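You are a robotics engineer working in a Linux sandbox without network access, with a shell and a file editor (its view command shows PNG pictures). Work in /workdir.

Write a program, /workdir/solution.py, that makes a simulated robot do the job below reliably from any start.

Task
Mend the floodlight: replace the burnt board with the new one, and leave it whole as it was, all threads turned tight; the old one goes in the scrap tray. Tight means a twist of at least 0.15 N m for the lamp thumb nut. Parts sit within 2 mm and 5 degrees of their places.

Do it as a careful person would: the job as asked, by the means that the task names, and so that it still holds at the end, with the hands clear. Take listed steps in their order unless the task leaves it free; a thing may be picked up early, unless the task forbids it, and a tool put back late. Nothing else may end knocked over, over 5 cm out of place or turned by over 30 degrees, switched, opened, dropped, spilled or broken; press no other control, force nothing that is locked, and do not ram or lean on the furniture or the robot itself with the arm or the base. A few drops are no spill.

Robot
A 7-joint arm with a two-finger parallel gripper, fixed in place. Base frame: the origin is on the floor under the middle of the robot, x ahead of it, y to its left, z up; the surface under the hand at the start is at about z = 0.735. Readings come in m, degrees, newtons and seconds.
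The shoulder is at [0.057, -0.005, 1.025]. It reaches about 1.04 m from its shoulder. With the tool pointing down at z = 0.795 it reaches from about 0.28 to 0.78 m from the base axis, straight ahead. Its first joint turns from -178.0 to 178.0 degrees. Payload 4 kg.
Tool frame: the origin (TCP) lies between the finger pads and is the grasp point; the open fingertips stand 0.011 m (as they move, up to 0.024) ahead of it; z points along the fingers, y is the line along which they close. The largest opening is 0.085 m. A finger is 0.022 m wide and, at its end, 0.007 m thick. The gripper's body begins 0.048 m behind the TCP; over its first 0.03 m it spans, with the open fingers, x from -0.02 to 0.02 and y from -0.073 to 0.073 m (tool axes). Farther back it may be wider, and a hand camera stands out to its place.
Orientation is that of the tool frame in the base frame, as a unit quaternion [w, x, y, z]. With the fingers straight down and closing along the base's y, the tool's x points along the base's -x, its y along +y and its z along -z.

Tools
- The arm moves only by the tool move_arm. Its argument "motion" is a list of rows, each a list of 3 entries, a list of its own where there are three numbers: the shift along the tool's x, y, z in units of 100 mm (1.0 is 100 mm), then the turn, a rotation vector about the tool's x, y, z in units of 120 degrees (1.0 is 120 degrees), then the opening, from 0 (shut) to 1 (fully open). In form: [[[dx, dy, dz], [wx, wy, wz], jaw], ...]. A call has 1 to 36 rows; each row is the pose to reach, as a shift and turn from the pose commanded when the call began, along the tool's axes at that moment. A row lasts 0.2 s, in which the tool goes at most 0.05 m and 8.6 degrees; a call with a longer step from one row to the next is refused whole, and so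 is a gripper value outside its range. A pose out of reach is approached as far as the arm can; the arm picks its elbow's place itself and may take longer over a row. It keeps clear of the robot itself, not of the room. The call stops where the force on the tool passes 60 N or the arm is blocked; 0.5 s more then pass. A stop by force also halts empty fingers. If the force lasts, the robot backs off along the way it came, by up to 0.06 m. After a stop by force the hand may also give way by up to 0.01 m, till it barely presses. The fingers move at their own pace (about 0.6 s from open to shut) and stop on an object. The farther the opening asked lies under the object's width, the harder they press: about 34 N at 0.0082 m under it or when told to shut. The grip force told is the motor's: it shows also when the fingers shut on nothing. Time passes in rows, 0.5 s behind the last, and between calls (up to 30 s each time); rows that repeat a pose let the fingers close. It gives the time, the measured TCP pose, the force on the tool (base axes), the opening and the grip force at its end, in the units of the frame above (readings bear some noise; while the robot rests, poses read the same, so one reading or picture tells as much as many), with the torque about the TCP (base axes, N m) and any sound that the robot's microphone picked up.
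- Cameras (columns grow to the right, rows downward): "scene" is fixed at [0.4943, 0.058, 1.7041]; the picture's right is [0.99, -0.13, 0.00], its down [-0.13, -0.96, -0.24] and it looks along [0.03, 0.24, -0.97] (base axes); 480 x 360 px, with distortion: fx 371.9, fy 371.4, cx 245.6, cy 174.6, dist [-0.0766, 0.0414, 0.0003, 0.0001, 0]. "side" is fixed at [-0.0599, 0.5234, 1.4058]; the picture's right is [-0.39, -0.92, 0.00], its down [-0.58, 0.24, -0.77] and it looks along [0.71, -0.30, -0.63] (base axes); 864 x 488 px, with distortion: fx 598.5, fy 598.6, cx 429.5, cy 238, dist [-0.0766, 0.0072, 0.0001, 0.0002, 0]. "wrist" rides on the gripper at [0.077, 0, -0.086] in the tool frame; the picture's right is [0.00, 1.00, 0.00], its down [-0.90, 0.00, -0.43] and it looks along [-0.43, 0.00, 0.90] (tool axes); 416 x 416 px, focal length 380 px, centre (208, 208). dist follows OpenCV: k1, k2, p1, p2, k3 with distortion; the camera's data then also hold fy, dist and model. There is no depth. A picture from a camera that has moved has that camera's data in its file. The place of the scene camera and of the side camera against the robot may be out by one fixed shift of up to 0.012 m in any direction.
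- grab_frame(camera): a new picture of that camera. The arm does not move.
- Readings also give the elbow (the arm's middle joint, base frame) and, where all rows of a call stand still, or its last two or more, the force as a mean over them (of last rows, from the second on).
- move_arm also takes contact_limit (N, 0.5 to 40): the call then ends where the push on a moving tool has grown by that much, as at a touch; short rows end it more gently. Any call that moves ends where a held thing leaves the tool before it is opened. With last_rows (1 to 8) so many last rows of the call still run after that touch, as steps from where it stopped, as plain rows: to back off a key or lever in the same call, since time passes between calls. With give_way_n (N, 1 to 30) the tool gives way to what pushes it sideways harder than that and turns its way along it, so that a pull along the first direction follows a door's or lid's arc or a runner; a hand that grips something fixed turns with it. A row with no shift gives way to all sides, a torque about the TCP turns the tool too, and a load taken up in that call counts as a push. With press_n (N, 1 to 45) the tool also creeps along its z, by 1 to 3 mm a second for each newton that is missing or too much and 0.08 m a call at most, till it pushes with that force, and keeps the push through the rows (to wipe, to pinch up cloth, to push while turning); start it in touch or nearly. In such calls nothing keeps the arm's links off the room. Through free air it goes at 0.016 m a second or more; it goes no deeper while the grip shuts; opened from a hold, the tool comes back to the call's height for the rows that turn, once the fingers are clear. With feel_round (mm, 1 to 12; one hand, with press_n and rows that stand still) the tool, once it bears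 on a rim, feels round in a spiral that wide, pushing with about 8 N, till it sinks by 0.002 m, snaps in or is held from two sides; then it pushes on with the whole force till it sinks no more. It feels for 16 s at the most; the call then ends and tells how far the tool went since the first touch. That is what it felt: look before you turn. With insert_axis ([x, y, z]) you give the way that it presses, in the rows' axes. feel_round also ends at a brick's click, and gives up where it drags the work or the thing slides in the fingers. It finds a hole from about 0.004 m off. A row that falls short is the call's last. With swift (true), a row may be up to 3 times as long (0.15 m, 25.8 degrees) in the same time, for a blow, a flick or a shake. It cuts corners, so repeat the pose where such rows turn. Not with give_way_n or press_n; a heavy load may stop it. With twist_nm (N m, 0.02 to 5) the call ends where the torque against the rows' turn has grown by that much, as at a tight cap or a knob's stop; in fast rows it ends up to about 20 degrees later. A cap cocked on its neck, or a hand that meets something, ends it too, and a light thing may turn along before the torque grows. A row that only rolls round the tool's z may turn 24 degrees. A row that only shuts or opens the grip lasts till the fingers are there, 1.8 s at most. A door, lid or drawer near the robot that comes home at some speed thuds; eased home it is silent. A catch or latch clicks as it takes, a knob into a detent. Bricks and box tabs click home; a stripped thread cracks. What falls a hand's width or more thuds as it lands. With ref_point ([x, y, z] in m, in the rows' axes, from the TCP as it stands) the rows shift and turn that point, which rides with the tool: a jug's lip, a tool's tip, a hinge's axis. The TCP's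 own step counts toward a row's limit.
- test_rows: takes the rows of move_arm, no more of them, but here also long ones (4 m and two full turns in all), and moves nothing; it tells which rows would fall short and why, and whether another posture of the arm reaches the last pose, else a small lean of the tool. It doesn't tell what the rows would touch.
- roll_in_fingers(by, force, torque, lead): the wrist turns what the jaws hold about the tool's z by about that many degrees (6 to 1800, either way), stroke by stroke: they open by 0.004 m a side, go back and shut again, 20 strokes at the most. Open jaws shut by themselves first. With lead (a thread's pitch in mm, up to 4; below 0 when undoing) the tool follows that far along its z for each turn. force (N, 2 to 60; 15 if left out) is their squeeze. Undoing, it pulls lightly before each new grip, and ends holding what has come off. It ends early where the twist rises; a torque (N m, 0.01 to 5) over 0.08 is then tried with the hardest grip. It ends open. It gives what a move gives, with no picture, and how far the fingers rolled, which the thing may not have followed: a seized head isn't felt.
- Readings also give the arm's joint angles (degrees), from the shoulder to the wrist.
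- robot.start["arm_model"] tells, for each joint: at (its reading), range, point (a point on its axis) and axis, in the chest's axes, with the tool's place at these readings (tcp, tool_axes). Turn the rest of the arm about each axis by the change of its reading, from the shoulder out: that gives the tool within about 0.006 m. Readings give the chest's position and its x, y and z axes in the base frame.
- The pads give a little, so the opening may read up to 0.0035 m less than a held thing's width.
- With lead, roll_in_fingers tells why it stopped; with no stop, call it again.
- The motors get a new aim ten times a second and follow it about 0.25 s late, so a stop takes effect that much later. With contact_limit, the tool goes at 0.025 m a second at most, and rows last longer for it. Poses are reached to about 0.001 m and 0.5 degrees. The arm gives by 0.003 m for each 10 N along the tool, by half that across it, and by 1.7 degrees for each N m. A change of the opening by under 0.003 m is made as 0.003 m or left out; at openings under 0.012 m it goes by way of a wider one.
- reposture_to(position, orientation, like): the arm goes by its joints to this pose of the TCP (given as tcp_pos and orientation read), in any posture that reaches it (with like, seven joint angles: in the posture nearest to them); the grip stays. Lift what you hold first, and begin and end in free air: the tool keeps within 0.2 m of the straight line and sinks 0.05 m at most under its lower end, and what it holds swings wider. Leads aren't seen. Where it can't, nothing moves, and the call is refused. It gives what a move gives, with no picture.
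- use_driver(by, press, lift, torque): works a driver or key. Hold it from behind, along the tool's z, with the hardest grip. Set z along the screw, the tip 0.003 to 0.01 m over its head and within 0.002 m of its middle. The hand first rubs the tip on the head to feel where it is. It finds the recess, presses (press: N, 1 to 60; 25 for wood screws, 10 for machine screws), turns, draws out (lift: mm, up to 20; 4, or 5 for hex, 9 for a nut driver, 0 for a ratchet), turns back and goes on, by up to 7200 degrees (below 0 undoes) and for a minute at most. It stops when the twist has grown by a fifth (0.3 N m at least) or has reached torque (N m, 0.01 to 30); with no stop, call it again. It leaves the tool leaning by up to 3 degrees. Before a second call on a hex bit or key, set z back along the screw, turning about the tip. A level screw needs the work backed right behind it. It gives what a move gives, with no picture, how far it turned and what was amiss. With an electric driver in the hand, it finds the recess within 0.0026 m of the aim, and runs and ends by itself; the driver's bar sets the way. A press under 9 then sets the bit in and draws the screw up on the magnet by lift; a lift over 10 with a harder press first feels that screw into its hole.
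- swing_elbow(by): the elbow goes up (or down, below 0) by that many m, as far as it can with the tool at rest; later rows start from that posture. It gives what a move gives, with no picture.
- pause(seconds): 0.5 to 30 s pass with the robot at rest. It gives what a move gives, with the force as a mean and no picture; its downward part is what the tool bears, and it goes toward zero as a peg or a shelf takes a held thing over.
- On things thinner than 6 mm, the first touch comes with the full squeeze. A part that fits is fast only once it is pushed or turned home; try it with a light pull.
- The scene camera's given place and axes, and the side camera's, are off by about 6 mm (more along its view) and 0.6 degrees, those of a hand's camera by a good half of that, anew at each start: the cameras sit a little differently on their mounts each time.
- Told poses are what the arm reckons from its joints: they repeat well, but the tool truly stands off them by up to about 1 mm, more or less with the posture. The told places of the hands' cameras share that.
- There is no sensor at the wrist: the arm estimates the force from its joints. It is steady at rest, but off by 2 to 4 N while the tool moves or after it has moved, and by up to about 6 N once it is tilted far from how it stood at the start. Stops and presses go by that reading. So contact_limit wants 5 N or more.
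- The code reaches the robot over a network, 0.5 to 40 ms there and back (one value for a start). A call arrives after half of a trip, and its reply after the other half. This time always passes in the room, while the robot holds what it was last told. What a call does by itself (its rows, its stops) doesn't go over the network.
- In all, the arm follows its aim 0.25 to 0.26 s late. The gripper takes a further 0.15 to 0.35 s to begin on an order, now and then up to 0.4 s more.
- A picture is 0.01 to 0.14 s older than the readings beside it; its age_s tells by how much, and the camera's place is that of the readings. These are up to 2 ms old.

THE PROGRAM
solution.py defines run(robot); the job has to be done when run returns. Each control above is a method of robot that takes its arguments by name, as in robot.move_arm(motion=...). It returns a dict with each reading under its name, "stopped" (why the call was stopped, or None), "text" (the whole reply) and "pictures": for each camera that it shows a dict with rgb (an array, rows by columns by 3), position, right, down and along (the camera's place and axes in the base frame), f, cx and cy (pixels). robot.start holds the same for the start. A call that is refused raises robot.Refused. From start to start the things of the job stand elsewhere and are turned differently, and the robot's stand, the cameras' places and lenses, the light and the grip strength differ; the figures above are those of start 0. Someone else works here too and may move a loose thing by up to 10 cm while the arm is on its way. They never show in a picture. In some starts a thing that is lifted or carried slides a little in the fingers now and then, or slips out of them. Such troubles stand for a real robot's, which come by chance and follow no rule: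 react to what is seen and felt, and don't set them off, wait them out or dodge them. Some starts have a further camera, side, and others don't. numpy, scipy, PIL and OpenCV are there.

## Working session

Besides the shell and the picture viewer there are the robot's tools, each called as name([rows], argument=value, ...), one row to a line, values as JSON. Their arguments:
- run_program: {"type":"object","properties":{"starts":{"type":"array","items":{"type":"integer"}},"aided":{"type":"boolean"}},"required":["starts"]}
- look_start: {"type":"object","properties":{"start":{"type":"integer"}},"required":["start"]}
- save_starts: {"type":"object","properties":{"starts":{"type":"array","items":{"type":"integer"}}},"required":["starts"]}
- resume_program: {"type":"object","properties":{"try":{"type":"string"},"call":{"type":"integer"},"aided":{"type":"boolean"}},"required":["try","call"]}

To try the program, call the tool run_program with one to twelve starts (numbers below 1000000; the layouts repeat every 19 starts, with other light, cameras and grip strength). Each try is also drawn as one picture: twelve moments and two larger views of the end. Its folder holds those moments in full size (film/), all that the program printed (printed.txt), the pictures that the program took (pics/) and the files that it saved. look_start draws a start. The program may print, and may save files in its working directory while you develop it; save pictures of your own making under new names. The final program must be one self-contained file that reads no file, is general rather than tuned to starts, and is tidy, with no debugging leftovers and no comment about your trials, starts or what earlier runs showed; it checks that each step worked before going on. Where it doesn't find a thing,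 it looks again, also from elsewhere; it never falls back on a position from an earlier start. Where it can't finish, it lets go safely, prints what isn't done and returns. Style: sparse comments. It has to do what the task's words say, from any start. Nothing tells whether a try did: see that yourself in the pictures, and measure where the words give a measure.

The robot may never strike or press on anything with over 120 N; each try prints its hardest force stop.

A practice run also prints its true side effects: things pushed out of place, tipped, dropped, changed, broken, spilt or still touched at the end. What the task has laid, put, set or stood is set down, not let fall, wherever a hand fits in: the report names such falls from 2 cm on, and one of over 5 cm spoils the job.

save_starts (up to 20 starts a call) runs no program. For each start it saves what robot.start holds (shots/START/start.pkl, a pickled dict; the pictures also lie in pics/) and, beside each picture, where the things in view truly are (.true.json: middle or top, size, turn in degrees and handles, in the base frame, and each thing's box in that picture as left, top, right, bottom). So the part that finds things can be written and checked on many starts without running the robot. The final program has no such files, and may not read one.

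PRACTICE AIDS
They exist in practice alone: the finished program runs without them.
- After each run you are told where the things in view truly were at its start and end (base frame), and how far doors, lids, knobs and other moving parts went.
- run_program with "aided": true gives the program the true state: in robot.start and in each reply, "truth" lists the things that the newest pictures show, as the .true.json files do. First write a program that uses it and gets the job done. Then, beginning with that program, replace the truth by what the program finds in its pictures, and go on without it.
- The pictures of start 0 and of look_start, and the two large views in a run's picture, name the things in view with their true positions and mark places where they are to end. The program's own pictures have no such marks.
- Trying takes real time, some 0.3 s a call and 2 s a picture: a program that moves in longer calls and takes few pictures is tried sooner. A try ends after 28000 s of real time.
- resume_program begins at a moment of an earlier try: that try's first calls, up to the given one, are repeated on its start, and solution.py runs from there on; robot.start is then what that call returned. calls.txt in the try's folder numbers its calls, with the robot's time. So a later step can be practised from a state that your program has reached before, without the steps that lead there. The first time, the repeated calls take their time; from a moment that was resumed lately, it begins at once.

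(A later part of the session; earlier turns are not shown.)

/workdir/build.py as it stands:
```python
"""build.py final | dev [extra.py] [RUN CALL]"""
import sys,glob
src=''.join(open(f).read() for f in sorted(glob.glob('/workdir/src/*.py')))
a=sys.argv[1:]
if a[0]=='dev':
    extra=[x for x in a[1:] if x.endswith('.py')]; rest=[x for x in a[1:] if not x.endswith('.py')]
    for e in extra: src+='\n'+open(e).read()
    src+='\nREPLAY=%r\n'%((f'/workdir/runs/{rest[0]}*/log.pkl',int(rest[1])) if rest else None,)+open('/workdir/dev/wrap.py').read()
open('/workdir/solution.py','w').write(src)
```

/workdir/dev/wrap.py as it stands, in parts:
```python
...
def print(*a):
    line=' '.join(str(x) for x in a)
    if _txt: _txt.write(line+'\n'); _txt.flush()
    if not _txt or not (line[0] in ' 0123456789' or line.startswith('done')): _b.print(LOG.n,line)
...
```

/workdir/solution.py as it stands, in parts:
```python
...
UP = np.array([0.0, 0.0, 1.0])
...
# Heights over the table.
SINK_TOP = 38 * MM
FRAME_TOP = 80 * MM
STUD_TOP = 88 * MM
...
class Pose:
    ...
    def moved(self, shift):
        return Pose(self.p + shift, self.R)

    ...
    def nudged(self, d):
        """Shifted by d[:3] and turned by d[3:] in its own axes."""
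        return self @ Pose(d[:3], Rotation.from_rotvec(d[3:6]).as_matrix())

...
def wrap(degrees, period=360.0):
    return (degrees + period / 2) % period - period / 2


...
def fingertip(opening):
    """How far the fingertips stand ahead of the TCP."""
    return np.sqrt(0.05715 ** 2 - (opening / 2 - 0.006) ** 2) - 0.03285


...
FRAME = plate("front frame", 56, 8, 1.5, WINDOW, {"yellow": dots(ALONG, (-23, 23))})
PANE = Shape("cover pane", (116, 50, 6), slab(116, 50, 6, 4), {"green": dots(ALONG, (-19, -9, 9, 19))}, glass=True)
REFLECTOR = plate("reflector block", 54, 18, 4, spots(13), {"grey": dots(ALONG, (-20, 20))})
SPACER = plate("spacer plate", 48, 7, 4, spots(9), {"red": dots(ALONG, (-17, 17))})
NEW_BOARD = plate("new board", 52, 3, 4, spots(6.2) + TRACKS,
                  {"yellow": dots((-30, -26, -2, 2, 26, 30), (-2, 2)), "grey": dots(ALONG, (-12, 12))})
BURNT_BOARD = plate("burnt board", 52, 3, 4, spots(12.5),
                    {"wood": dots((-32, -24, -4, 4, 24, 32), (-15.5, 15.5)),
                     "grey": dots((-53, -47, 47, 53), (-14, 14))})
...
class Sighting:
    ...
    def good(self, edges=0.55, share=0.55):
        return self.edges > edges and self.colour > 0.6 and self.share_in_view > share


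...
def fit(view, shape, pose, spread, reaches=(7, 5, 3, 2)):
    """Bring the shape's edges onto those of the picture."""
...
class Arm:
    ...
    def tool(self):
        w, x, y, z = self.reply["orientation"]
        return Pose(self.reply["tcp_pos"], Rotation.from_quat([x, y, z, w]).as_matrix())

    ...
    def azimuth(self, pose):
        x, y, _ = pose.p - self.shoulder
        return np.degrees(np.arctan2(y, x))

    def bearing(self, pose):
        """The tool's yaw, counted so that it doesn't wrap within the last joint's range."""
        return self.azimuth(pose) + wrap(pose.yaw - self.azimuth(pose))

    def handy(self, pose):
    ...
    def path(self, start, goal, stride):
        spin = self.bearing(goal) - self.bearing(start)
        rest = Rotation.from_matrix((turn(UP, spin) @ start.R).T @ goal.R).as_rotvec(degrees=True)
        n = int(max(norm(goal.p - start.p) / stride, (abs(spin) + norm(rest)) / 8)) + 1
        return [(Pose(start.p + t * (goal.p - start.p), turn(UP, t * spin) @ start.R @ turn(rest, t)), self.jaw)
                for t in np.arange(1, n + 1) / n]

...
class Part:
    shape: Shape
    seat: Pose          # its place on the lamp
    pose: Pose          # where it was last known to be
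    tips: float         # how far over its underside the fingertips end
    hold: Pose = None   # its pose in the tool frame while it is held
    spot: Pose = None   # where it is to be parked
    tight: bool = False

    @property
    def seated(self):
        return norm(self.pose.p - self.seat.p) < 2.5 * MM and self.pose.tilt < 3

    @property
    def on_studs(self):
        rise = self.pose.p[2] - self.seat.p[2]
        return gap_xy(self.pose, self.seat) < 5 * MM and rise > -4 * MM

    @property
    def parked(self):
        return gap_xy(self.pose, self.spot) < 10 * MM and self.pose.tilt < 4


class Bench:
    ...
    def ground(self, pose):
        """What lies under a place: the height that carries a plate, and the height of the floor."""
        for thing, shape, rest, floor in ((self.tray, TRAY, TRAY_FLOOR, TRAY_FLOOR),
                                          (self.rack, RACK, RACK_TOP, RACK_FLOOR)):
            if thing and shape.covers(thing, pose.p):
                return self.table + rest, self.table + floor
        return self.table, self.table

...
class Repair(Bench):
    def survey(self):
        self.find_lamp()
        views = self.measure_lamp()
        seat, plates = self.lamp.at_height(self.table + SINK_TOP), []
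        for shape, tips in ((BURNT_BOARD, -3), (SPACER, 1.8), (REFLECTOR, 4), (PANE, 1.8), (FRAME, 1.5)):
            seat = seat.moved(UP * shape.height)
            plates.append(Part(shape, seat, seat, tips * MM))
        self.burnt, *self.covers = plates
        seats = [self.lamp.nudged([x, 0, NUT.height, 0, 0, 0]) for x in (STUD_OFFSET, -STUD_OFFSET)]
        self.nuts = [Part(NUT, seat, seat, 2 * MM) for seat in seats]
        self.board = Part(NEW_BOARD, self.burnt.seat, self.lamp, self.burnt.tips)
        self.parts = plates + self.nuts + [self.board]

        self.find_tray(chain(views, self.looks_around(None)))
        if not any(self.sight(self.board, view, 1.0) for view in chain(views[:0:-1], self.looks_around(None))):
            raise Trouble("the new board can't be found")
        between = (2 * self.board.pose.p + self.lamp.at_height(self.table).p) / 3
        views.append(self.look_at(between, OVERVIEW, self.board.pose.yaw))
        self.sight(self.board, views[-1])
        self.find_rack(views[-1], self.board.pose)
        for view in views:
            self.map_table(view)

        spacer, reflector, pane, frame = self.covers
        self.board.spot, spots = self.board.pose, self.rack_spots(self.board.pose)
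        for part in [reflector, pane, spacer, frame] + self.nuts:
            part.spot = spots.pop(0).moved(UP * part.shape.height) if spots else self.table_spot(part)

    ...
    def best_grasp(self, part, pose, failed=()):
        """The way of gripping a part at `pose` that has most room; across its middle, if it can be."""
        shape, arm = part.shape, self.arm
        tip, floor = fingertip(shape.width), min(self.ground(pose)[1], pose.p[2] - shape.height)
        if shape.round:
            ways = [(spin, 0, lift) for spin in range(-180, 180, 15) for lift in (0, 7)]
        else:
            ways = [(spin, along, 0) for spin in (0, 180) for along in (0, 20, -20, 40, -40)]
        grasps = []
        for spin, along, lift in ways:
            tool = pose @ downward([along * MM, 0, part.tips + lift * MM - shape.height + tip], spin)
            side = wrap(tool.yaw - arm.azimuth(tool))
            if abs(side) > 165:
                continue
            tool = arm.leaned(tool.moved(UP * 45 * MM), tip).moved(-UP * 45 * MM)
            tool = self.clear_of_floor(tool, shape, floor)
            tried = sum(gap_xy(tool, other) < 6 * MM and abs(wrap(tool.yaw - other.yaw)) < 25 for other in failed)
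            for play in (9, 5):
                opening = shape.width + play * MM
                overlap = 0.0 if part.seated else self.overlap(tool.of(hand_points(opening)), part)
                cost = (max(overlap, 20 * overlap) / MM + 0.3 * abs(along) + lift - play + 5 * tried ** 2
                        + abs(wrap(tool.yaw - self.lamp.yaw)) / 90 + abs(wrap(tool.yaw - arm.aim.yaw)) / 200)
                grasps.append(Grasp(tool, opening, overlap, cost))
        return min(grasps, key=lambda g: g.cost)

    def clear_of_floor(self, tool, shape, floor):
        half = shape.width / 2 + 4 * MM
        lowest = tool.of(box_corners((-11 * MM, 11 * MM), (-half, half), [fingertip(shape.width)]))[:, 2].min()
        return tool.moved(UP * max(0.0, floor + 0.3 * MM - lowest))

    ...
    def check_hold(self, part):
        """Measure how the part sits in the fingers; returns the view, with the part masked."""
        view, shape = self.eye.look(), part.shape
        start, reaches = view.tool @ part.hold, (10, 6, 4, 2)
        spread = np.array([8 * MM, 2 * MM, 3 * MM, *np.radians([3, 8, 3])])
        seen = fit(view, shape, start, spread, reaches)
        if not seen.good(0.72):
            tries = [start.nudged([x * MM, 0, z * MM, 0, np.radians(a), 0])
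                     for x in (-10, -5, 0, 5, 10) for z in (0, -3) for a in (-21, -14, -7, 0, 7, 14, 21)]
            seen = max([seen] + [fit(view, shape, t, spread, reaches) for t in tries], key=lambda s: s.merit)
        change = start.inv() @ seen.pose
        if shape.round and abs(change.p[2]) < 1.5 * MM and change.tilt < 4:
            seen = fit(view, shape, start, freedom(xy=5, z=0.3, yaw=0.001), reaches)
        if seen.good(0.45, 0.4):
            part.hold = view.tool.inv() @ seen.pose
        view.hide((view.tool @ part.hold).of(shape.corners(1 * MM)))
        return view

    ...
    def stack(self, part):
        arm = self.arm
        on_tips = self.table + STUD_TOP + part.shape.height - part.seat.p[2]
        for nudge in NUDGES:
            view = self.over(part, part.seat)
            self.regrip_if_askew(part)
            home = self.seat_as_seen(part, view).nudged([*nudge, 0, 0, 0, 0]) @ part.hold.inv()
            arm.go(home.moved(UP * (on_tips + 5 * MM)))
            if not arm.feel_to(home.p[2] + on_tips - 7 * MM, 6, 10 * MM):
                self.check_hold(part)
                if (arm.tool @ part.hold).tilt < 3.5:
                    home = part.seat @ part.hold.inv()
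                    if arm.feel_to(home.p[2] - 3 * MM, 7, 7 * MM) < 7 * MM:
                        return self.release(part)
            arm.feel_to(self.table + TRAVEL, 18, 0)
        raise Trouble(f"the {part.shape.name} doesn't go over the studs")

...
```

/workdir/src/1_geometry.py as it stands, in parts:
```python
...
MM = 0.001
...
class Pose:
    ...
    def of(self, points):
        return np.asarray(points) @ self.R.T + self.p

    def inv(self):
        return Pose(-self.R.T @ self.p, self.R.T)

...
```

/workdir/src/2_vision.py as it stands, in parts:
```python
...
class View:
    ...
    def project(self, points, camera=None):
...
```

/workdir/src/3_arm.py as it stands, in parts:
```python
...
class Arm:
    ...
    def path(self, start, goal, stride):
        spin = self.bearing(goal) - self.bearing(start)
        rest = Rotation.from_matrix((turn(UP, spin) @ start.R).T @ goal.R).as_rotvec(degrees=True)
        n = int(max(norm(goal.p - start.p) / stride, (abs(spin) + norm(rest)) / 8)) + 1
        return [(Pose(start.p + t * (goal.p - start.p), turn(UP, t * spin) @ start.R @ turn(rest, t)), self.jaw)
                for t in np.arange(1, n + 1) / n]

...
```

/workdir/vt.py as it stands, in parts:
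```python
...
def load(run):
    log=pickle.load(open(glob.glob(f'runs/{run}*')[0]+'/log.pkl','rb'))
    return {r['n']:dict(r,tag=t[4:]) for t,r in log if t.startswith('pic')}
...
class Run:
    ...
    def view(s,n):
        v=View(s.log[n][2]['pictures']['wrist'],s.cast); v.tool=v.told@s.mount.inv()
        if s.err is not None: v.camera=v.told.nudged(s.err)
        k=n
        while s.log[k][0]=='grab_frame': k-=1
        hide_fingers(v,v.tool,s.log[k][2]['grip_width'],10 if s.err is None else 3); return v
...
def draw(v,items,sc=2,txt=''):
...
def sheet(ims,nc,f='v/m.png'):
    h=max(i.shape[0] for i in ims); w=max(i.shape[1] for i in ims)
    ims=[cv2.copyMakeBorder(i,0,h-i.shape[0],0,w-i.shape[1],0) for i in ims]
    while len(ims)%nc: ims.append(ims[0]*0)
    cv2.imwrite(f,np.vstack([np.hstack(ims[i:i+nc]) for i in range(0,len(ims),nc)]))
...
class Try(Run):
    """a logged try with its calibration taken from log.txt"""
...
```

```bash
cd /workdir; c(){ sed -e 's/out of reach, approached as far as the arm can//' -e 's/(1 is at the shoulder)//' -e 's/; the commanded pose is now the measured one//' -e 's/>straight_to//'| cut -c1-170; }; sed -n '/^254 /,/^268 /p' runs/011_start33/log.txt | c; echo; sed -n '/^172 /,/^186 /p' runs/011_start27/log.txt | c; echo;  sed -n '/^88 /,/^91 /p' runs/011_start33/log.txt | c; python3 odd.py 011 | grep -v 'Looking\|feel_to' | cut -c1-170; python3 - <<'E'
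import pickle
for r,ns in (('011_start33',(90,190,258)),('011_start27',(176,))):
    L=pickle.load(open(f'runs/{r}/log.pkl','rb'))
    for n in ns: print(n,L[n][2]['text'][:100].replace('\n',' | '), {k:v for k,v in L[n][2].items() if 'sound' in k or 'hear' in k}, len(L[n][1]['motion']))
E
```

```text
254 pick_up>feel_to t545.9 [331.9 479.8 769.1] F [0.0, 1.1, 1.1] w59.2/0 j 38 58 -42 82 43 56 47  
255 PIC pick_up
      fit cover pane [331.8 479.6 752. ] y139.5 t0.2 e1.00 c1.00 v1.00
256 pick_up>grip t547.6 [331.9 479.7 769. ] F [0.1, 1.2, 1.1] w50.0/38 j 38 58 -42 82 43 56 47  
257 lift>go t548.5 [332.5 479.7 789.6] F [0.4, 0.7, -2.0] w50.0/38 j 38 56 -43 81 42 58 48  
258 rise>go t549.7 [331.6 479.6 869.1] F [0.4, 1.4, -0.3] w27.9/3 j 36 50 -47 78 38 67 51 | stopped in row 5: the held thing left the tool 
Looking again: the cover pane slipped out of the fingers.
259 grip t551.2 [331.5 480.  868.5] F [0.4, 1.0, -0.3] w58.4/0 j 36 51 -47 77 38 67 51  
260 PIC 
      fit cover pane [330.6 480.5 755.9] y140.5 t3.1 e0.13 c0.55 v1.00
      detect cover pane 1.2s [349.2 489.4 750.1] y128.9 t1.6 e0.99 c0.91 v1.00 | [349.4 489.5 748.3] y129.6 t2.3 e0.91 c0.91 v1.00
      detect cover pane 0.4s 
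      fit cover pane [348.4 489.4 752.7] y129.2 t0.0 e0.97 c0.93 v1.00
261 travel>go t554.0 [348.6 489.8 869.4] F [1.1, 0.5, -0.9] w58.4/0 j 38 52 -45 72 36 69 44  
262 pick_up>travel>feel_to t557.8 [348.3 488.8 791. ] F [0.8, 1.8, 0.4] w58.4/0 j 38 57 -41 77 40 60 42  
263 PIC pick_up
      fit cover pane [349.1 489.  751.8] y129.2 t0.2 e0.98 c0.95 v1.00
      fit cover pane [348.7 489.5 752.7] y129.2 t0.0 e0.89 c0.95 v1.00
264 pick_up>go t558.8 [348.7 489.6 791.8] F [0.5, 1.6, -0.1] w58.4/0 j 38 57 -41 77 40 60 42  
265 pick_up>feel_to t561.1 [349.2 489.1 769.6] F [1.4, 1.6, -0.1] w58.4/0 j 39 59 -40 77 41 58 41  
266 PIC pick_up
      fit cover pane [349.  488.9 752. ] y129.2 t0.4 e0.99 c0.93 v1.00
267 pick_up>grip t562.8 [349.2 489.2 769.8] F [1.2, 1.8, -0.2] w50.0/38 j 39 59 -40 77 41 58 41  
268 lift>go t563.7 [348.6 489.4 789.5] F [0.3, 0.9, -1.7] w50.0/38 j 39 57 -41 77 40 60 42  

172 pick_up>go t418.3 [454.4 435.8 791.5] F [-1.0, 0.4, 1.7] w61.2/0 j 26 61 -46 72 44 64 59  
173 pick_up>feel_to t420.8 [453.5 435.7 764.7] F [-1.1, -0.5, 1.1] w61.2/0 j 26 63 -45 73 45 61 58  
174 PIC pick_up
      fit new board [453.9 436.6 750. ] y136.0 t0.3 e0.95 c1.00 v1.00
175 pick_up>grip t422.5 [454.  435.8 764.9] F [-0.4, 0.8, 0.9] w51.9/36 j 26 63 -45 73 45 61 58  
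176 lift>go t423.5 [453.7 436.1 784.6] F [-0.2, 0.8, 0.5] w34.8/2 j 26 61 -45 72 44 63 59 | stopped in row 2: the held thing left the tool 
Looking again: the new board slipped out of the fingers.
177 grip t424.9 [453.8 436.1 784.6] F [-0.1, 0.8, 0.5] w60.9/0 j 26 61 -45 72 44 63 59  
178 rise>go t426.2 [453.6 435.9 870.4] F [0.1, 0.9, -0.1] w60.9/0 j 26 55 -48 68 40 72 62  
179 PIC 
      fit new board [453.3 436.4 750.6] y136.4 t0.6 e0.98 c1.00 v1.00
      fit new board [453.4 436.3 749.8] y136.4 t0.0 e0.98 c1.00 v1.00
180 travel>go t427.3 [453.7 435.9 870. ] F [-0.8, 0.7, -0.5] w60.9/0 j 26 55 -48 68 40 72 63  
181 pick_up>travel>feel_to t431.1 [453.3 436.3 791.7] F [-1.9, 0.5, 1.7] w60.3/0 j 26 61 -46 72 44 64 60  
182 PIC pick_up
      fit new board [453.6 436.1 750.1] y136.4 t0.4 e0.95 c1.00 v1.00
      fit new board [453.7 436.  749.8] y136.4 t0.0 e0.95 c1.00 v1.00
183 pick_up>go t432.1 [453.4 436.4 792. ] F [-1.9, 0.5, 1.6] w60.3/0 j 26 61 -46 72 44 64 60  
184 pick_up>feel_to t434.6 [453.8 435.5 764.6] F [-0.8, 1.4, 1.1] w60.9/0 j 26 63 -45 73 45 61 59  
185 PIC pick_up
      fit new board [453.4 436.2 750. ] y136.5 t0.2 e0.95 c1.00 v1.00
186 pick_up>grip t436.5 [454.1 435.9 764.6] F [-1.5, -0.1, 1.9] w51.9/36 j 27 63 -45 73 45 61 59  

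88 pick_up>grip t288.0 [504.7 434.6 827.8] F [0.5, 1.0, -0.2] w56.1/38 j 25 62 -49 61 44 73 66  
89 pick_up>lift>feel_to t290.4 [504.8 434.3 869.5] F [1.1, 1.2, -2.4] w56.1/38 j 25 59 -50 58 42 78 67  
90 travel>go t292.4 [428.5 358.1 869.2] F [1.4, 0.8, -1.6] w18.1/3 j 15 49 -53 86 42 66 58 | stopped in row 6: the held thing left the tool {'heard': 'thud'}
Looking again: the front frame slipped out of the fingers.
91 grip t293.9 [428.2 358.2 869.3] F [1.3, 0.7, -1.3] w63.6/0 j 15 49 -53 86 42 66 58  
== 011_start21
  s15 354 : The floodlight is mended.
== 011_start27
  s1 44 check_hold: HOLD [-1.96  0.05 11.36] [ 0. -0.  0.] was [ 0.   0.  11.4] [0. 0. 0.]
  s2 74 check_hold: HOLD [-1.07  0.06 10.67] [-0.1  0.2 -0. ] was [ 0.    0.   12.19] [0. 0. 0.]
  s8 176 straight_to: 176 lift>go>straight_to t423.5 [453.7 436.1 784.6] F [-0.2, 0.8, 0.5] w34.8/2 j 26 61 -45 72 44 63 59 | stopped in row 2: the held thing left the to
  s13 283 check_hold: HOLD [-2.23  0.04 10.87] [ 0.1 -0.1 -0. ] was [-0.94  0.   12.49] [0.1 0.  0. ]
  s13 288 nut_rise: fit thumb nut [506.5 293.2 834. ] y132.3 t0.0 e0.53 c1.00 v1.00
  s13 306 nut_rise: fit thumb nut [506.5 293.2 828.8] y135.1 t0.0 e0.58 c1.00 v1.00
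  s14 353 straight_to: Not done, from this step on: screw the thumb nut tight (the arm can't get where it has to).
== 011_start28
  s13 298 straight_to: Not done, from this step on: screw the thumb nut tight (the arm can't get where it has to).
== 011_start30
  s2 74 check_hold: HOLD [-1.39 -0.08 12.05] [ 0.  0. -0.] was [ 0.    0.   12.02] [0. 0. 0.]
  s15 353 : The floodlight is mended.
== 011_start33
  s1 44 check_hold: HOLD [-1.25 -0.37 12.08] [-0. -0.  0.] was [ 0.    0.   12.14] [0. 0. 0.]
  s2 74 check_hold: HOLD [-1.96 -0.36 12.36] [ 0.  0. -0.] was [ 0.    0.   12.32] [0. 0. 0.]
  s3 90 straight_to: 90 travel>go>straight_to t292.4 [428.5 358.1 869.2] F [1.4, 0.8, -1.6] w18.1/3 j 15 49 -53 86 42 66 58 | stopped in row 6: the held thing left the to
  s3 92 : fit front frame [505.4 435.  812.9] y135.2 t0.6 e0.54 c0.00 v0.16
  s3 92 : detect front frame 1.1s [426.3 356.5 742.1] y135.9 t0.0 e0.98 c1.00 v1.00 
  s9 190 straight_to: 190 travel>go>straight_to t450.7 [505.2 433.9 868.8] F [0.6, 0.7, -1.5] w37.2/0 j 25 59 -47 58 40 76 69 | stopped in row 8: the held thing left the 
  s9 192 : fit spacer plate [378.4 533.9 753.7] y140.1 t0.0 e0.00 c0.00 v0.00
  s9 192 : detect spacer plate 1.4s [532.8 511.4 743. ] y117.8 t2.5 e0.99 c1.00 v0.89 
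  s9 203 check_hold: HOLD [-39.04  -0.11  15.26] [ 2.9 -0.2 -0.4] was [-39.38   0.    15.35] [ 1.2 -0.3  0.2]
  s9 224 check_hold: fit spacer plate [505.  434.3 852.4] y135.4 t3.1 e0.58 c1.00 v0.86
  s9 224 check_hold: HOLD [ 0.1  -0.41 18.79] [ 0.  -0.4 -0. ] was [-0.11  0.   15.77] [-0.1 -0.5 -0.2]
  s11 258 straight_to: 258 rise>go>straight_to t549.7 [331.6 479.6 869.1] F [0.4, 1.4, -0.3] w27.9/3 j 36 50 -47 78 38 67 51 | stopped in row 5: the held thing left the t
  s11 260 : fit cover pane [330.6 480.5 755.9] y140.5 t3.1 e0.13 c0.55 v1.00
  s11 260 : detect cover pane 1.2s [349.2 489.4 750.1] y128.9 t1.6 e0.99 c0.91 v1.00 
  s11 271 check_hold: HOLD [ 1.31 -0.4  17.14] [-0.2  0.3  0. ] was [ 0.04  0.   17.78] [ 0.1  0.7 -0. ]
  s15 381 : The floodlight is mended.
== 011_start37
  s13 284 nut_rise: fit thumb nut [435.  294.3 833.3] y134.5 t0.0 e0.53 c1.00 v1.00
  s13 293 nut_rise: fit thumb nut [435.  294.3 831.1] y134.5 t0.0 e0.54 c1.00 v1.00
  s13 296 nut_rise: fit thumb nut [435.  294.3 830. ] y134.5 t0.0 e0.51 c1.00 v1.00
  s15 348 : The floodlight is mended.
90 time: 292.4 | tcp_pos: [0.4285, 0.3581, 0.8692] | orientation: [-0.001, 0.381, 0.924, 0.0] | contact_force {'heard': 'thud'} 6
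190 time: 450.7 | tcp_pos: [0.5052, 0.4339, 0.8688] | orientation: [-0.004, 0.379, 0.925, 0.002] | contact_for {} 8
258 time: 549.7 | tcp_pos: [0.3316, 0.4796, 0.8691] | orientation: [0.001, 0.347, 0.938, 0.003] | contact_forc {} 5
176 time: 423.5 | tcp_pos: [0.4537, 0.4361, 0.7846] | orientation: [0.0, 0.375, 0.927, 0.0] | contact_force: [ {} 2
```

```bash
cd /workdir; cat > t18.py <<'E'
from vt import *
t=Try('011_start33'); u=Try('011_start27')
ims=[]
for tr,n in ((t,186),(t,192),(t,195),(t,224),(t,261),(u,179)):
    n=min(p for p in tr.pics if p>=n)
    ims.append(draw(tr.view(n),[],1,str(n)))
sheet(ims,3)
E
python3 t18.py
```

```text
(no output)
```

View /workdir/v/m.png

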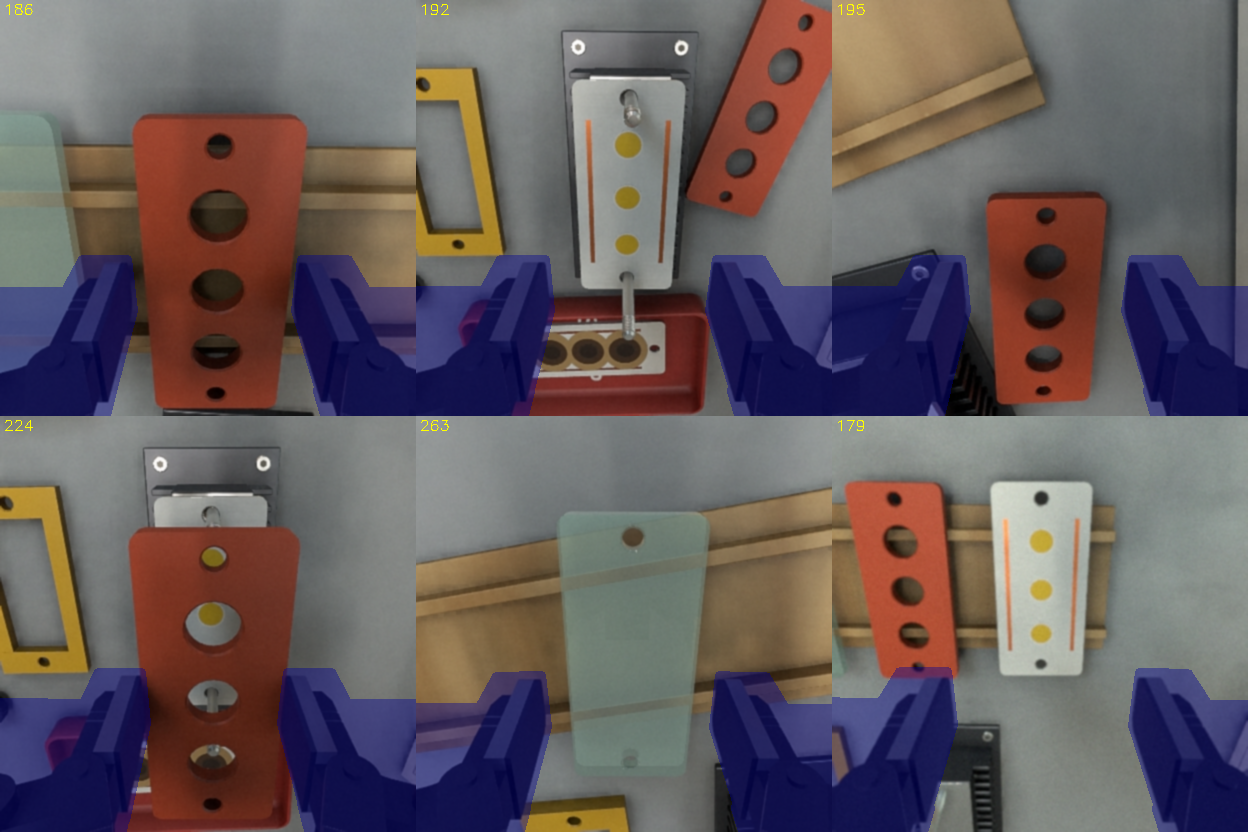

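```bash
cd /workdir; grep -n 'PIC' runs/011_start21/log.txt | sed -n '38,56p' | cut -c1-60 | tr '\n' ';'; grep -n '^done' runs/011_start21/log.txt | sed -n '6,10p'; ls runs/011_start21/film; python3 -c "
import json;d=json.load(open('shots/0/pics/000_side.true.json')) if __import__('os').path.exists('shots/0/pics/000_side.true.json') else None;print(str(d)[:1500])"; ls shots/0 shots/0/pics
```

```text
264:176 PIC pick_up;270:181 PIC over>_check_hold>check_hold;276:184 PIC stack>_check_hold>check_hold;283:189 PIC ;289:192 PIC pick_up;294:195 PIC pick_up;300:200 PIC over>_check_hold>check_hold;306:203 PIC stack>_check_hold>check_hold;313:208 PIC ;319:211 PIC pick_up;324:214 PIC pick_up;330:219 PIC over>_check_hold>check_hold;336:222 PIC stack>_check_hold>check_hold;343:227 PIC ;349:230 PIC pick_up;354:233 PIC pick_up;360:238 PIC over>_check_hold>check_hold;366:241 PIC stack>_check_hold>check_hold;373:246 PIC ;202:done: take off the reflector block
227:done: take off the spacer plate
256:done: lay the burnt board in the scrap tray
286:done: put on the new board
316:done: put on the spacer plate
00_0s.png
01_43s.png
02_86s.png
03_108s.png
04_152s.png
05_194s.png
06_265s.png
07_329s.png
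08_410s.png
09_510s.png
10_669s.png
11_827s.png
{'time_s': 0.0, 'things': [{'name': 'new board', 'centre': [0.463, 0.49, 0.749], 'size': [0.116, 0.052, 0.003], 'yaw': -43.0, 'tilt': 0, 'foot_top_z': [0.747, 0.75], 'box': [267, 343, 342, 420]}, {'name': 'spacer plate', 'centre': [0.541, 0.258, 0.78], 'size': [0.116, 0.048, 0.007], 'yaw': -45.0, 'tilt': 0, 'foot_top_z': [0.776, 0.783], 'box': [410, 263, 448, 312]}, {'name': 'reflector block', 'centre': [0.541, 0.258, 0.792], 'size': [0.116, 0.054, 0.018], 'yaw': -45.0, 'tilt': 0, 'foot_top_z': [0.783, 0.801], 'box': [408, 247, 469, 309]}, {'name': 'cover pane', 'centre': [0.541, 0.258, 0.804], 'size': [0.116, 0.05, 0.006], 'yaw': -45.0, 'tilt': 0, 'foot_top_z': [0.801, 0.807], 'box': [410, 248, 458, 298]}, {'name': 'front frame', 'centre': [0.541, 0.258, 0.811], 'size': [0.116, 0.056, 0.008], 'yaw': -45.0, 'tilt': 0, 'foot_top_z': [0.807, 0.815], 'box': [407, 235, 471, 298]}, {'name': 'lamp thumb nut', 'centre': [0.506, 0.293, 0.822], 'size': [0.025, 0.025, 0.014], 'yaw': -45.0, 'tilt': 0, 'foot_top_z': [0.815, 0.829], 'box': [417, 271, 436, 288]}, {'name': 'lamp thumb nut', 'centre': [0.576, 0.223, 0.822], 'size': [0.025, 0.025, 0.014], 'yaw': -45.0, 'tilt': 0, 'foot_top_z': [0.815, 0.829], 'box': [443, 231, 460, 246]}, {'name': 'burnt board', 'centre': [0.541, 0.258, 0.775], 'size': [0.116, 0.052, 0.003], 'yaw': -45.0, 'tilt': 0, 'foot_top_z': [0.773, 0.776], 'box': [409, 263, 467, 313]}, {'name': 'scrap tray', 'top': [0.722, 0.148, 0.739], 'size': [0.092, 0.162], 'yaw': -
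shots/0:
pics
start.pkl

shots/0/pics:
000_scene.json
000_scene.png
000_scene.true.json
000_side.json
000_side.png
000_side.true.json
000_wrist.json
000_wrist.png
000_wrist.true.json
```

```bash
cd /workdir; cat > t19.py <<'E'
from vt import *
t=Try('011_start21')
sc=[]
for n in t.pics:
    if 140<n<176:
        v=t.view(n); uv=v.project(t.lamp.of([0,0,-0.045])[None])[0]
        print(n,t.log[n][3],uv.round(),(t.lamp.inv().of(v.camera.p)*1000).round())
        if 20<uv[0]<400 and 20<uv[1]<400: sc.append(n)
ims=[]
for n in sc[:6]:
    v=t.view(n); im=draw(v,[],1.5,str(n)); ims.append(im)
sheet(ims,3)
E
python3 t19.py
```

```text
144 over>_check_hold>check_hold [163. 394.] [225. -72. 140.]
151  [164. 395.] [225. -72. 141.]
154 pick_up [211. 244.] [75.  1. 79.]
157 pick_up [211. 273.] [75.  1. 60.]
161 over>_check_hold>check_hold [-195.  177.] [-169. -138.  140.]
168  [-193.  178.] [-167. -140.  139.]
170 find_tray>looks_around>look_at [-37.  39.] [-110. -141.  256.]
173 pick_up [  4. 523.] [ 212. -147.   61.]
```

View /workdir/v/m.png

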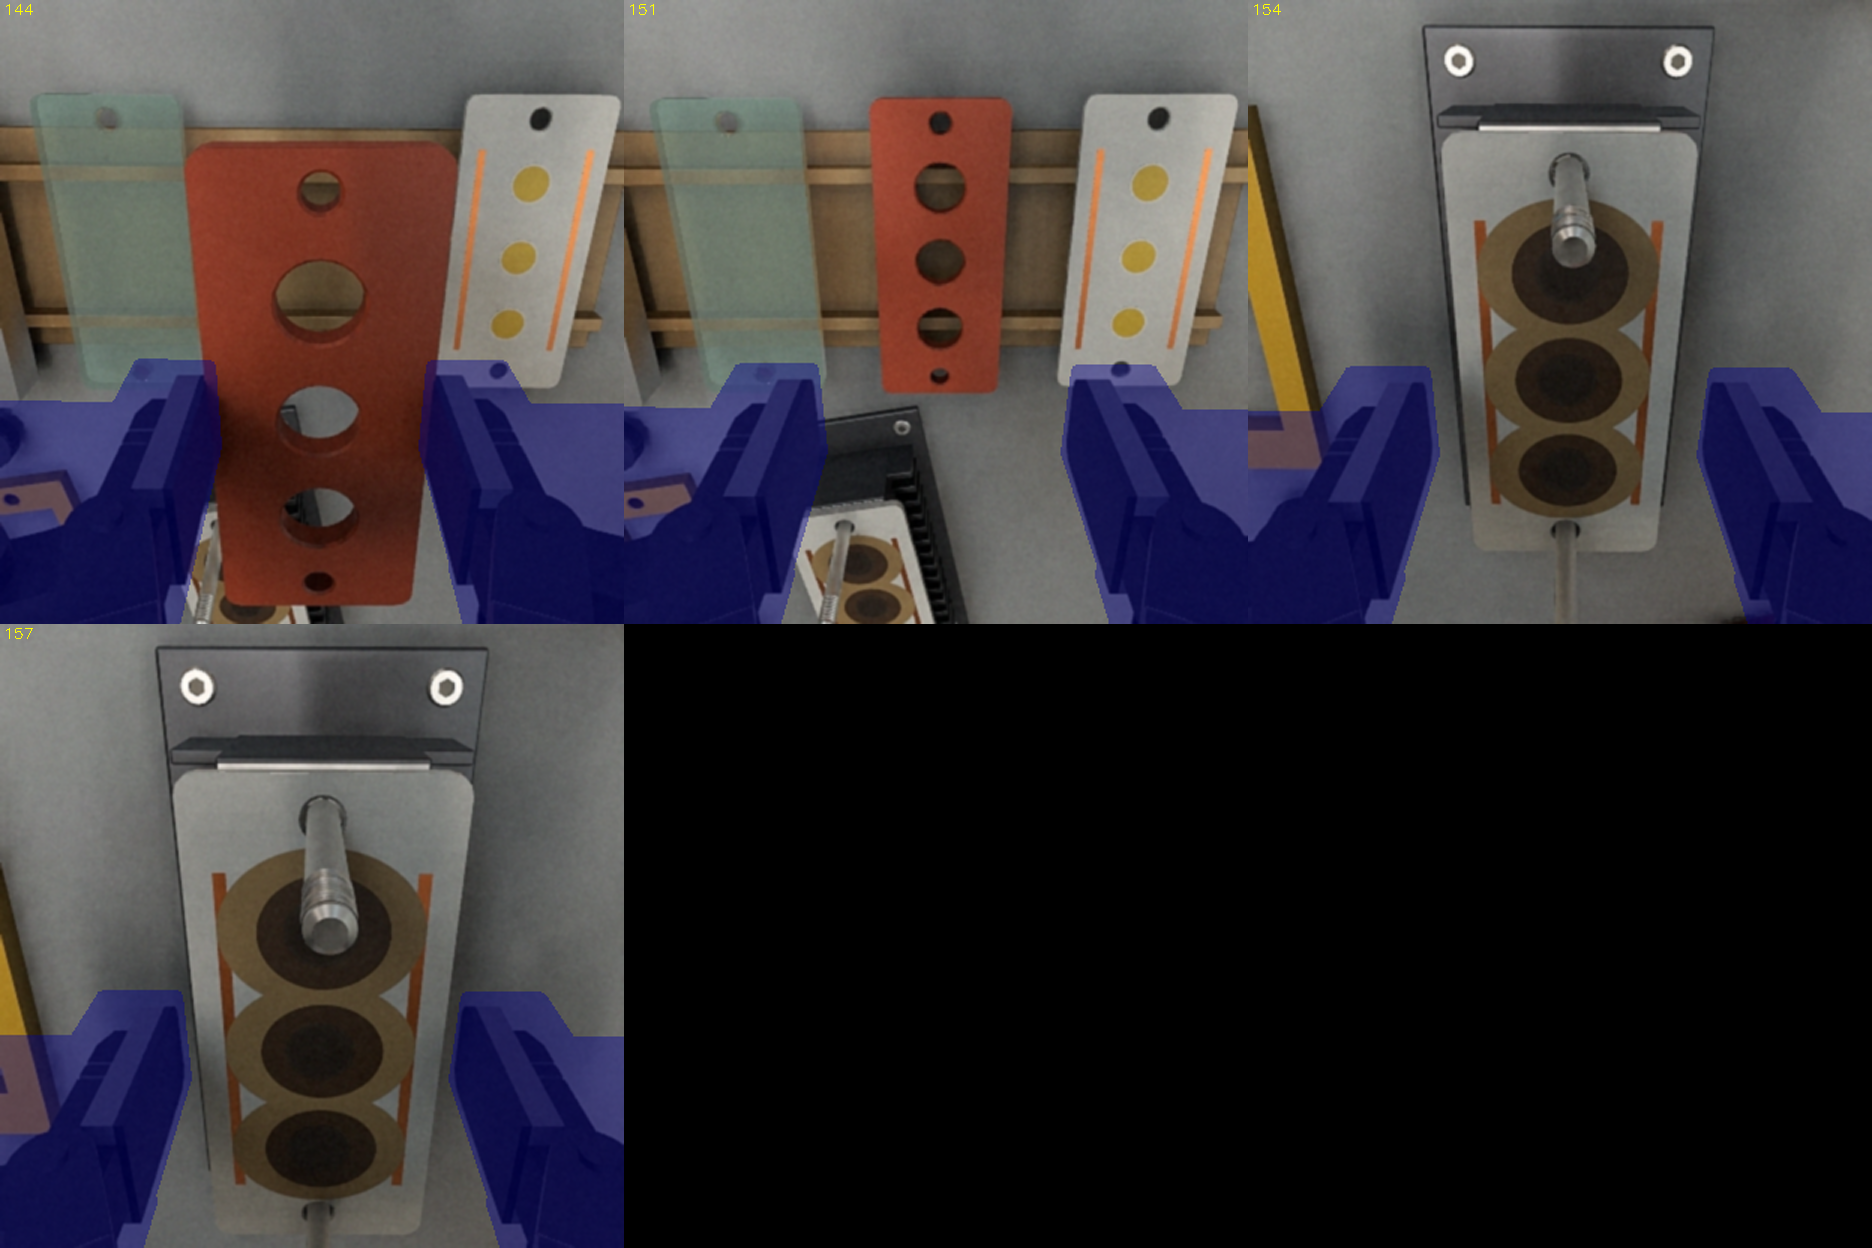

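```bash
cd /workdir; cat > t19.py <<'E'
from vt import *
t=Try('011_start21')
v=t.view(157); im=cv2.resize(np.clip((v.image[60:130,100:330]/255)**0.6*255,0,255).astype('u1')[:,:,::-1],None,fx=5,fy=5,interpolation=cv2.INTER_CUBIC)
for z,c in ((6,(0,255,0)),(24,(255,0,0)),(28,(0,255,255)),(32,(0,0,255))):
    for y in (-30,30):
        for x in (59,56):
            q=(v.project(t.lamp.of([[x*MM,y*MM,(z-80)*MM]]))[0]-[100,60]+.5)*5-.5
            cv2.circle(im,tuple(q.round().astype(int).tolist()),2,c,-1)
v=t.view(151); im2=cv2.resize(np.clip((v.image[270:416,120:250]/255)**0.6*255,0,255).astype('u1')[:,:,::-1],None,fx=4,fy=4,interpolation=cv2.INTER_CUBIC)
for z,c in ((6,(0,255,0)),(24,(255,0,0)),(28,(0,255,255)),(32,(0,0,255))):
    for y in (-30,30):
        for x in (59,):
            q=(v.project(t.lamp.of([[x*MM,y*MM,(z-80)*MM]]))[0]-[120,270]+.5)*4-.5
            cv2.circle(im2,tuple(q.round().astype(int).tolist()),2,c,-1)
o=np.zeros((590,1150+520,3),'u1'); o[:350,:1150]=im; o[:584,1150:]=im2; cv2.imwrite('v/m.png',o)
E
python3 t19.py
```

```text
(no output)
```

View /workdir/v/m.png

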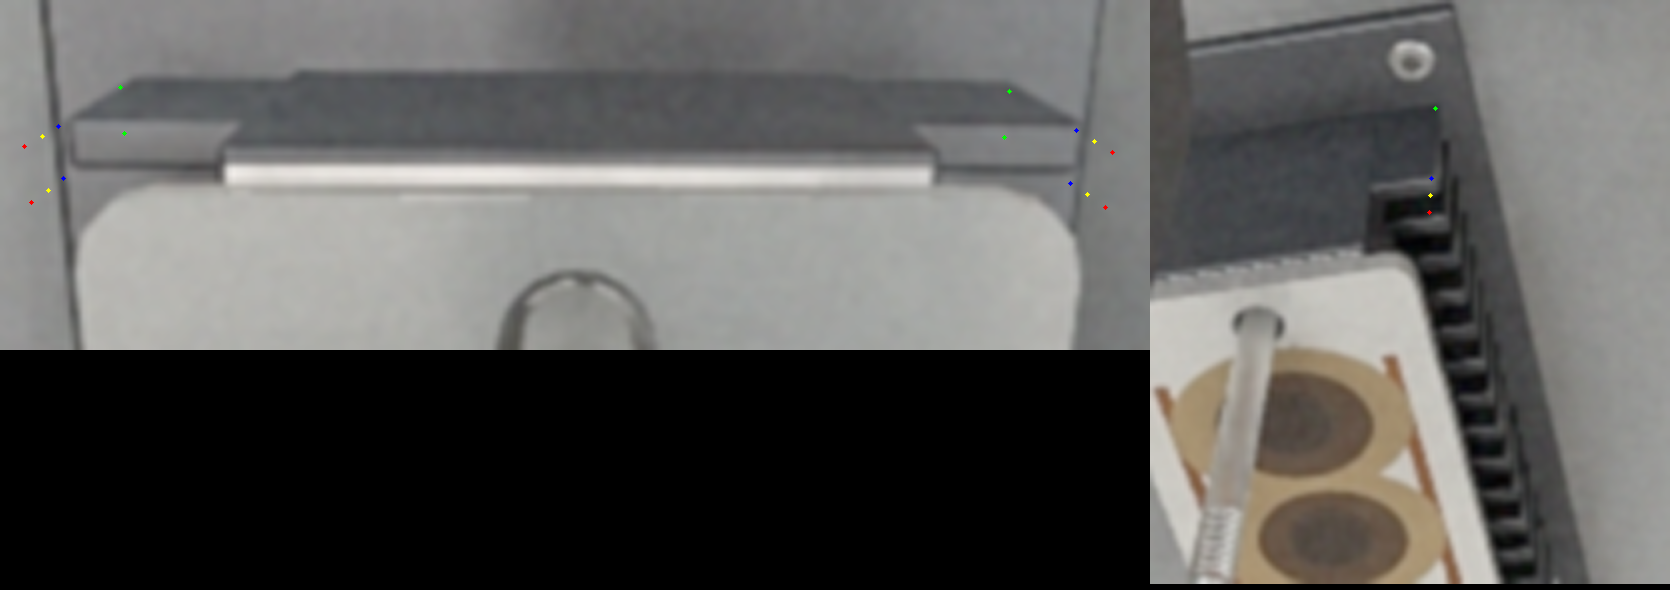

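```bash
cd /workdir; cat > ed.py <<'E'
import glob
def sub(a,b):
    hits=[f for f in glob.glob('/workdir/src/*.py') if a in open(f).read()]
    assert len(hits)==1,(a[:60],hits)
    s=open(hits[0]).read(); assert s.count(a)==1,(a[:60],s.count(a)); open(hits[0],'w').write(s.replace(a,b))
E
python3 - <<'E'
from ed import sub
sub('''    def bearing(self, pose):
        """The tool's yaw, counted so that it doesn't wrap within the last joint's range."""
        return self.azimuth(pose) + wrap(pose.yaw - self.azimuth(pose))
''','''    def spin(self, start, goal):
        """The turn from one yaw to another; the long way round, where the last joint needs it."""
        wrist, spin = self.reply["joint angles"][6], wrap(goal.yaw - start.yaw)
        end = wrist + wrap(start.yaw - self.azimuth(start) - wrist) + spin + self.azimuth(start) - self.azimuth(goal)
        return spin - 360 * np.sign(end) if abs(end) > 180 and abs(spin) > 10 else spin
''')
sub("        spin = self.bearing(goal) - self.bearing(start)\n","        spin = self.spin(start, goal)\n")
sub('''    tips: float         # how far over its underside the fingertips end
''','''    tips: float         # how far over its underside the fingertips are to end
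    ledge: float = 0.0  # the height of what stands out under it on the lamp
''')
sub('''        for shape, tips in ((BURNT_BOARD, -3), (SPACER, 1.8), (REFLECTOR, 4), (PANE, 1.8), (FRAME, 1.5)):
            seat = seat.moved(UP * shape.height)
            plates.append(Part(shape, seat, seat, tips * MM))
''','''        for shape, tips in ((BURNT_BOARD, -7), (SPACER, -6), (REFLECTOR, 1.5), (PANE, -6.5), (FRAME, -6)):
            ledge = seat.p[2] if plates and plates[-1].shape.width > shape.width else self.table + FIN_TOP
            seat = seat.moved(UP * shape.height)
            plates.append(Part(shape, seat, seat, tips * MM, ledge))
''')
sub("self.board = Part(NEW_BOARD, self.burnt.seat, self.lamp, self.burnt.tips)","self.board = Part(NEW_BOARD, self.burnt.seat, self.lamp, self.burnt.tips, self.burnt.ledge)")
sub("SINK_TOP = 38 * MM\n","FIN_TOP = 24 * MM\nSINK_TOP = 38 * MM\n")
sub("for part in [reflector, pane, spacer, frame] + self.nuts:","for part in [frame, pane, spacer, reflector] + self.nuts:")
sub('''        tip, floor = fingertip(shape.width), min(self.ground(pose)[1], pose.p[2] - shape.height)
        if shape.round:
            ways = [(spin, 0, lift) for spin in range(-180, 180, 15) for lift in (0, 7)]
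        else:
            ways = [(spin, along, 0) for spin in (0, 180) for along in (0, 20, -20, 40, -40)]
''','''        tip, floor = fingertip(shape.width), min(self.ground(pose)[1], pose.p[2] - shape.height)
        if part.on_studs:
            floor = part.ledge + len(failed) * MM
        if shape.round:
            ways = [(spin, 0, lift) for spin in range(-180, 180, 15) for lift in (0, 7)]
        else:
            ways = [(spin, along, lift) for spin in (0, 180) for along in (0, 10, -10, 20, -20, 40, -40)
                    for lift in (0, max(0.0, 0.8 - part.tips / MM))]
''')
sub("overlap = 0.0 if part.seated else self.overlap","overlap = 0.0 if part.on_studs else self.overlap")
sub("+ 0.3 * abs(along) + lift - play","+ 0.3 * abs(along) + 0.7 * lift - play")
sub("return tool.moved(UP * max(0.0, floor + 0.3 * MM - lowest))","return tool.moved(UP * max(0.0, floor + 0.7 * MM - lowest))")
sub('''                    home = part.seat @ part.hold.inv()
''','''                    home = self.clear_of_floor(part.seat @ part.hold.inv(), part.shape, part.ledge)
''')
sub('''        if not seen.good(0.72):
            tries = [start.nudged([x * MM, 0, z * MM, 0, np.radians(a), 0])
                     for x in (-10, -5, 0, 5, 10) for z in (0, -3) for a in (-21, -14, -7, 0, 7, 14, 21)]
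            seen = max([seen] + [fit(view, shape, t, spread, reaches) for t in tries], key=lambda s: s.merit)
''','''        for xs, angles in (((0,), (0,)), ((-8, -4, 0, 4, 8), (-21, -14, -7, 0, 7, 14, 21))):
            if not seen.good(0.75):
                tries = [start.nudged([x * MM, 0, z * MM, 0, np.radians(a), 0])
                         for x in xs for z in (0, -3, -6, -9, -12) for a in angles]
                seen = max([seen] + [fit(view, shape, t, spread, reaches) for t in tries], key=lambda s: s.merit)
''')
E
python3 build.py dev; python3 -m py_compile solution.py; cat t17.py | head -40
```

```text
from vt import *
class Fake: pass
for name in ('009_start2','009_start6'):
    T=Try(name); rb=Fake(); rb.start=T.log[0][2]; J=Repair(rb)
    J.lamp=T.lamp; J.table=T.lamp.p[2]-FRAME_TOP
    views=[T.view(n) for n in T.pics[1:4]]
    J.find_lamp=lambda:None; J.measure_lamp=lambda:list(views)
    n=[n for n in T.pics if T.log[n][3].endswith('survey>look_at')][0]; J.look_at=lambda *a:T.view(n)
    J.survey()
    for p in J.parts: print(p.shape.name,p.spot and (J.lamp.inv().of(p.spot.p)*1000).round())
    for p in J.covers+J.nuts: p.pose=p.spot
    for p in [J.board]+J.covers+J.nuts:
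        t=time.time(); g=J.best_grasp(p,p.pose); print(p.shape.name,(p.pose.inv().of(g.tool.p)*1000).round(1),round(g.tool.yaw),g.opening,g.overlap,round(time.time()-t,2))
        if p is not J.nuts[1]: p.pose=p.seat
    p.pose=level([.381,.2637,.749],0) if name=='009_start2' else J.lamp.nudged([0,.052,-.066,0,0,0]); g=J.best_grasp(p,p.pose); print((p.pose.inv().of(g.tool.p)*1000).round(1),round(g.tool.yaw),g.opening,g.overlap)
    f=J.covers[-1]
    for y in (75,85,90,95,100):
        f.pose=J.lamp.nudged([0,y*MM,-.072,0,0,0]); p.pose=p.spot; g=J.best_grasp(f,f.pose); print(y,(f.pose.inv().of(g.tool.p)*1000).round(1),round(g.tool.yaw),g.opening,g.overlap)
```

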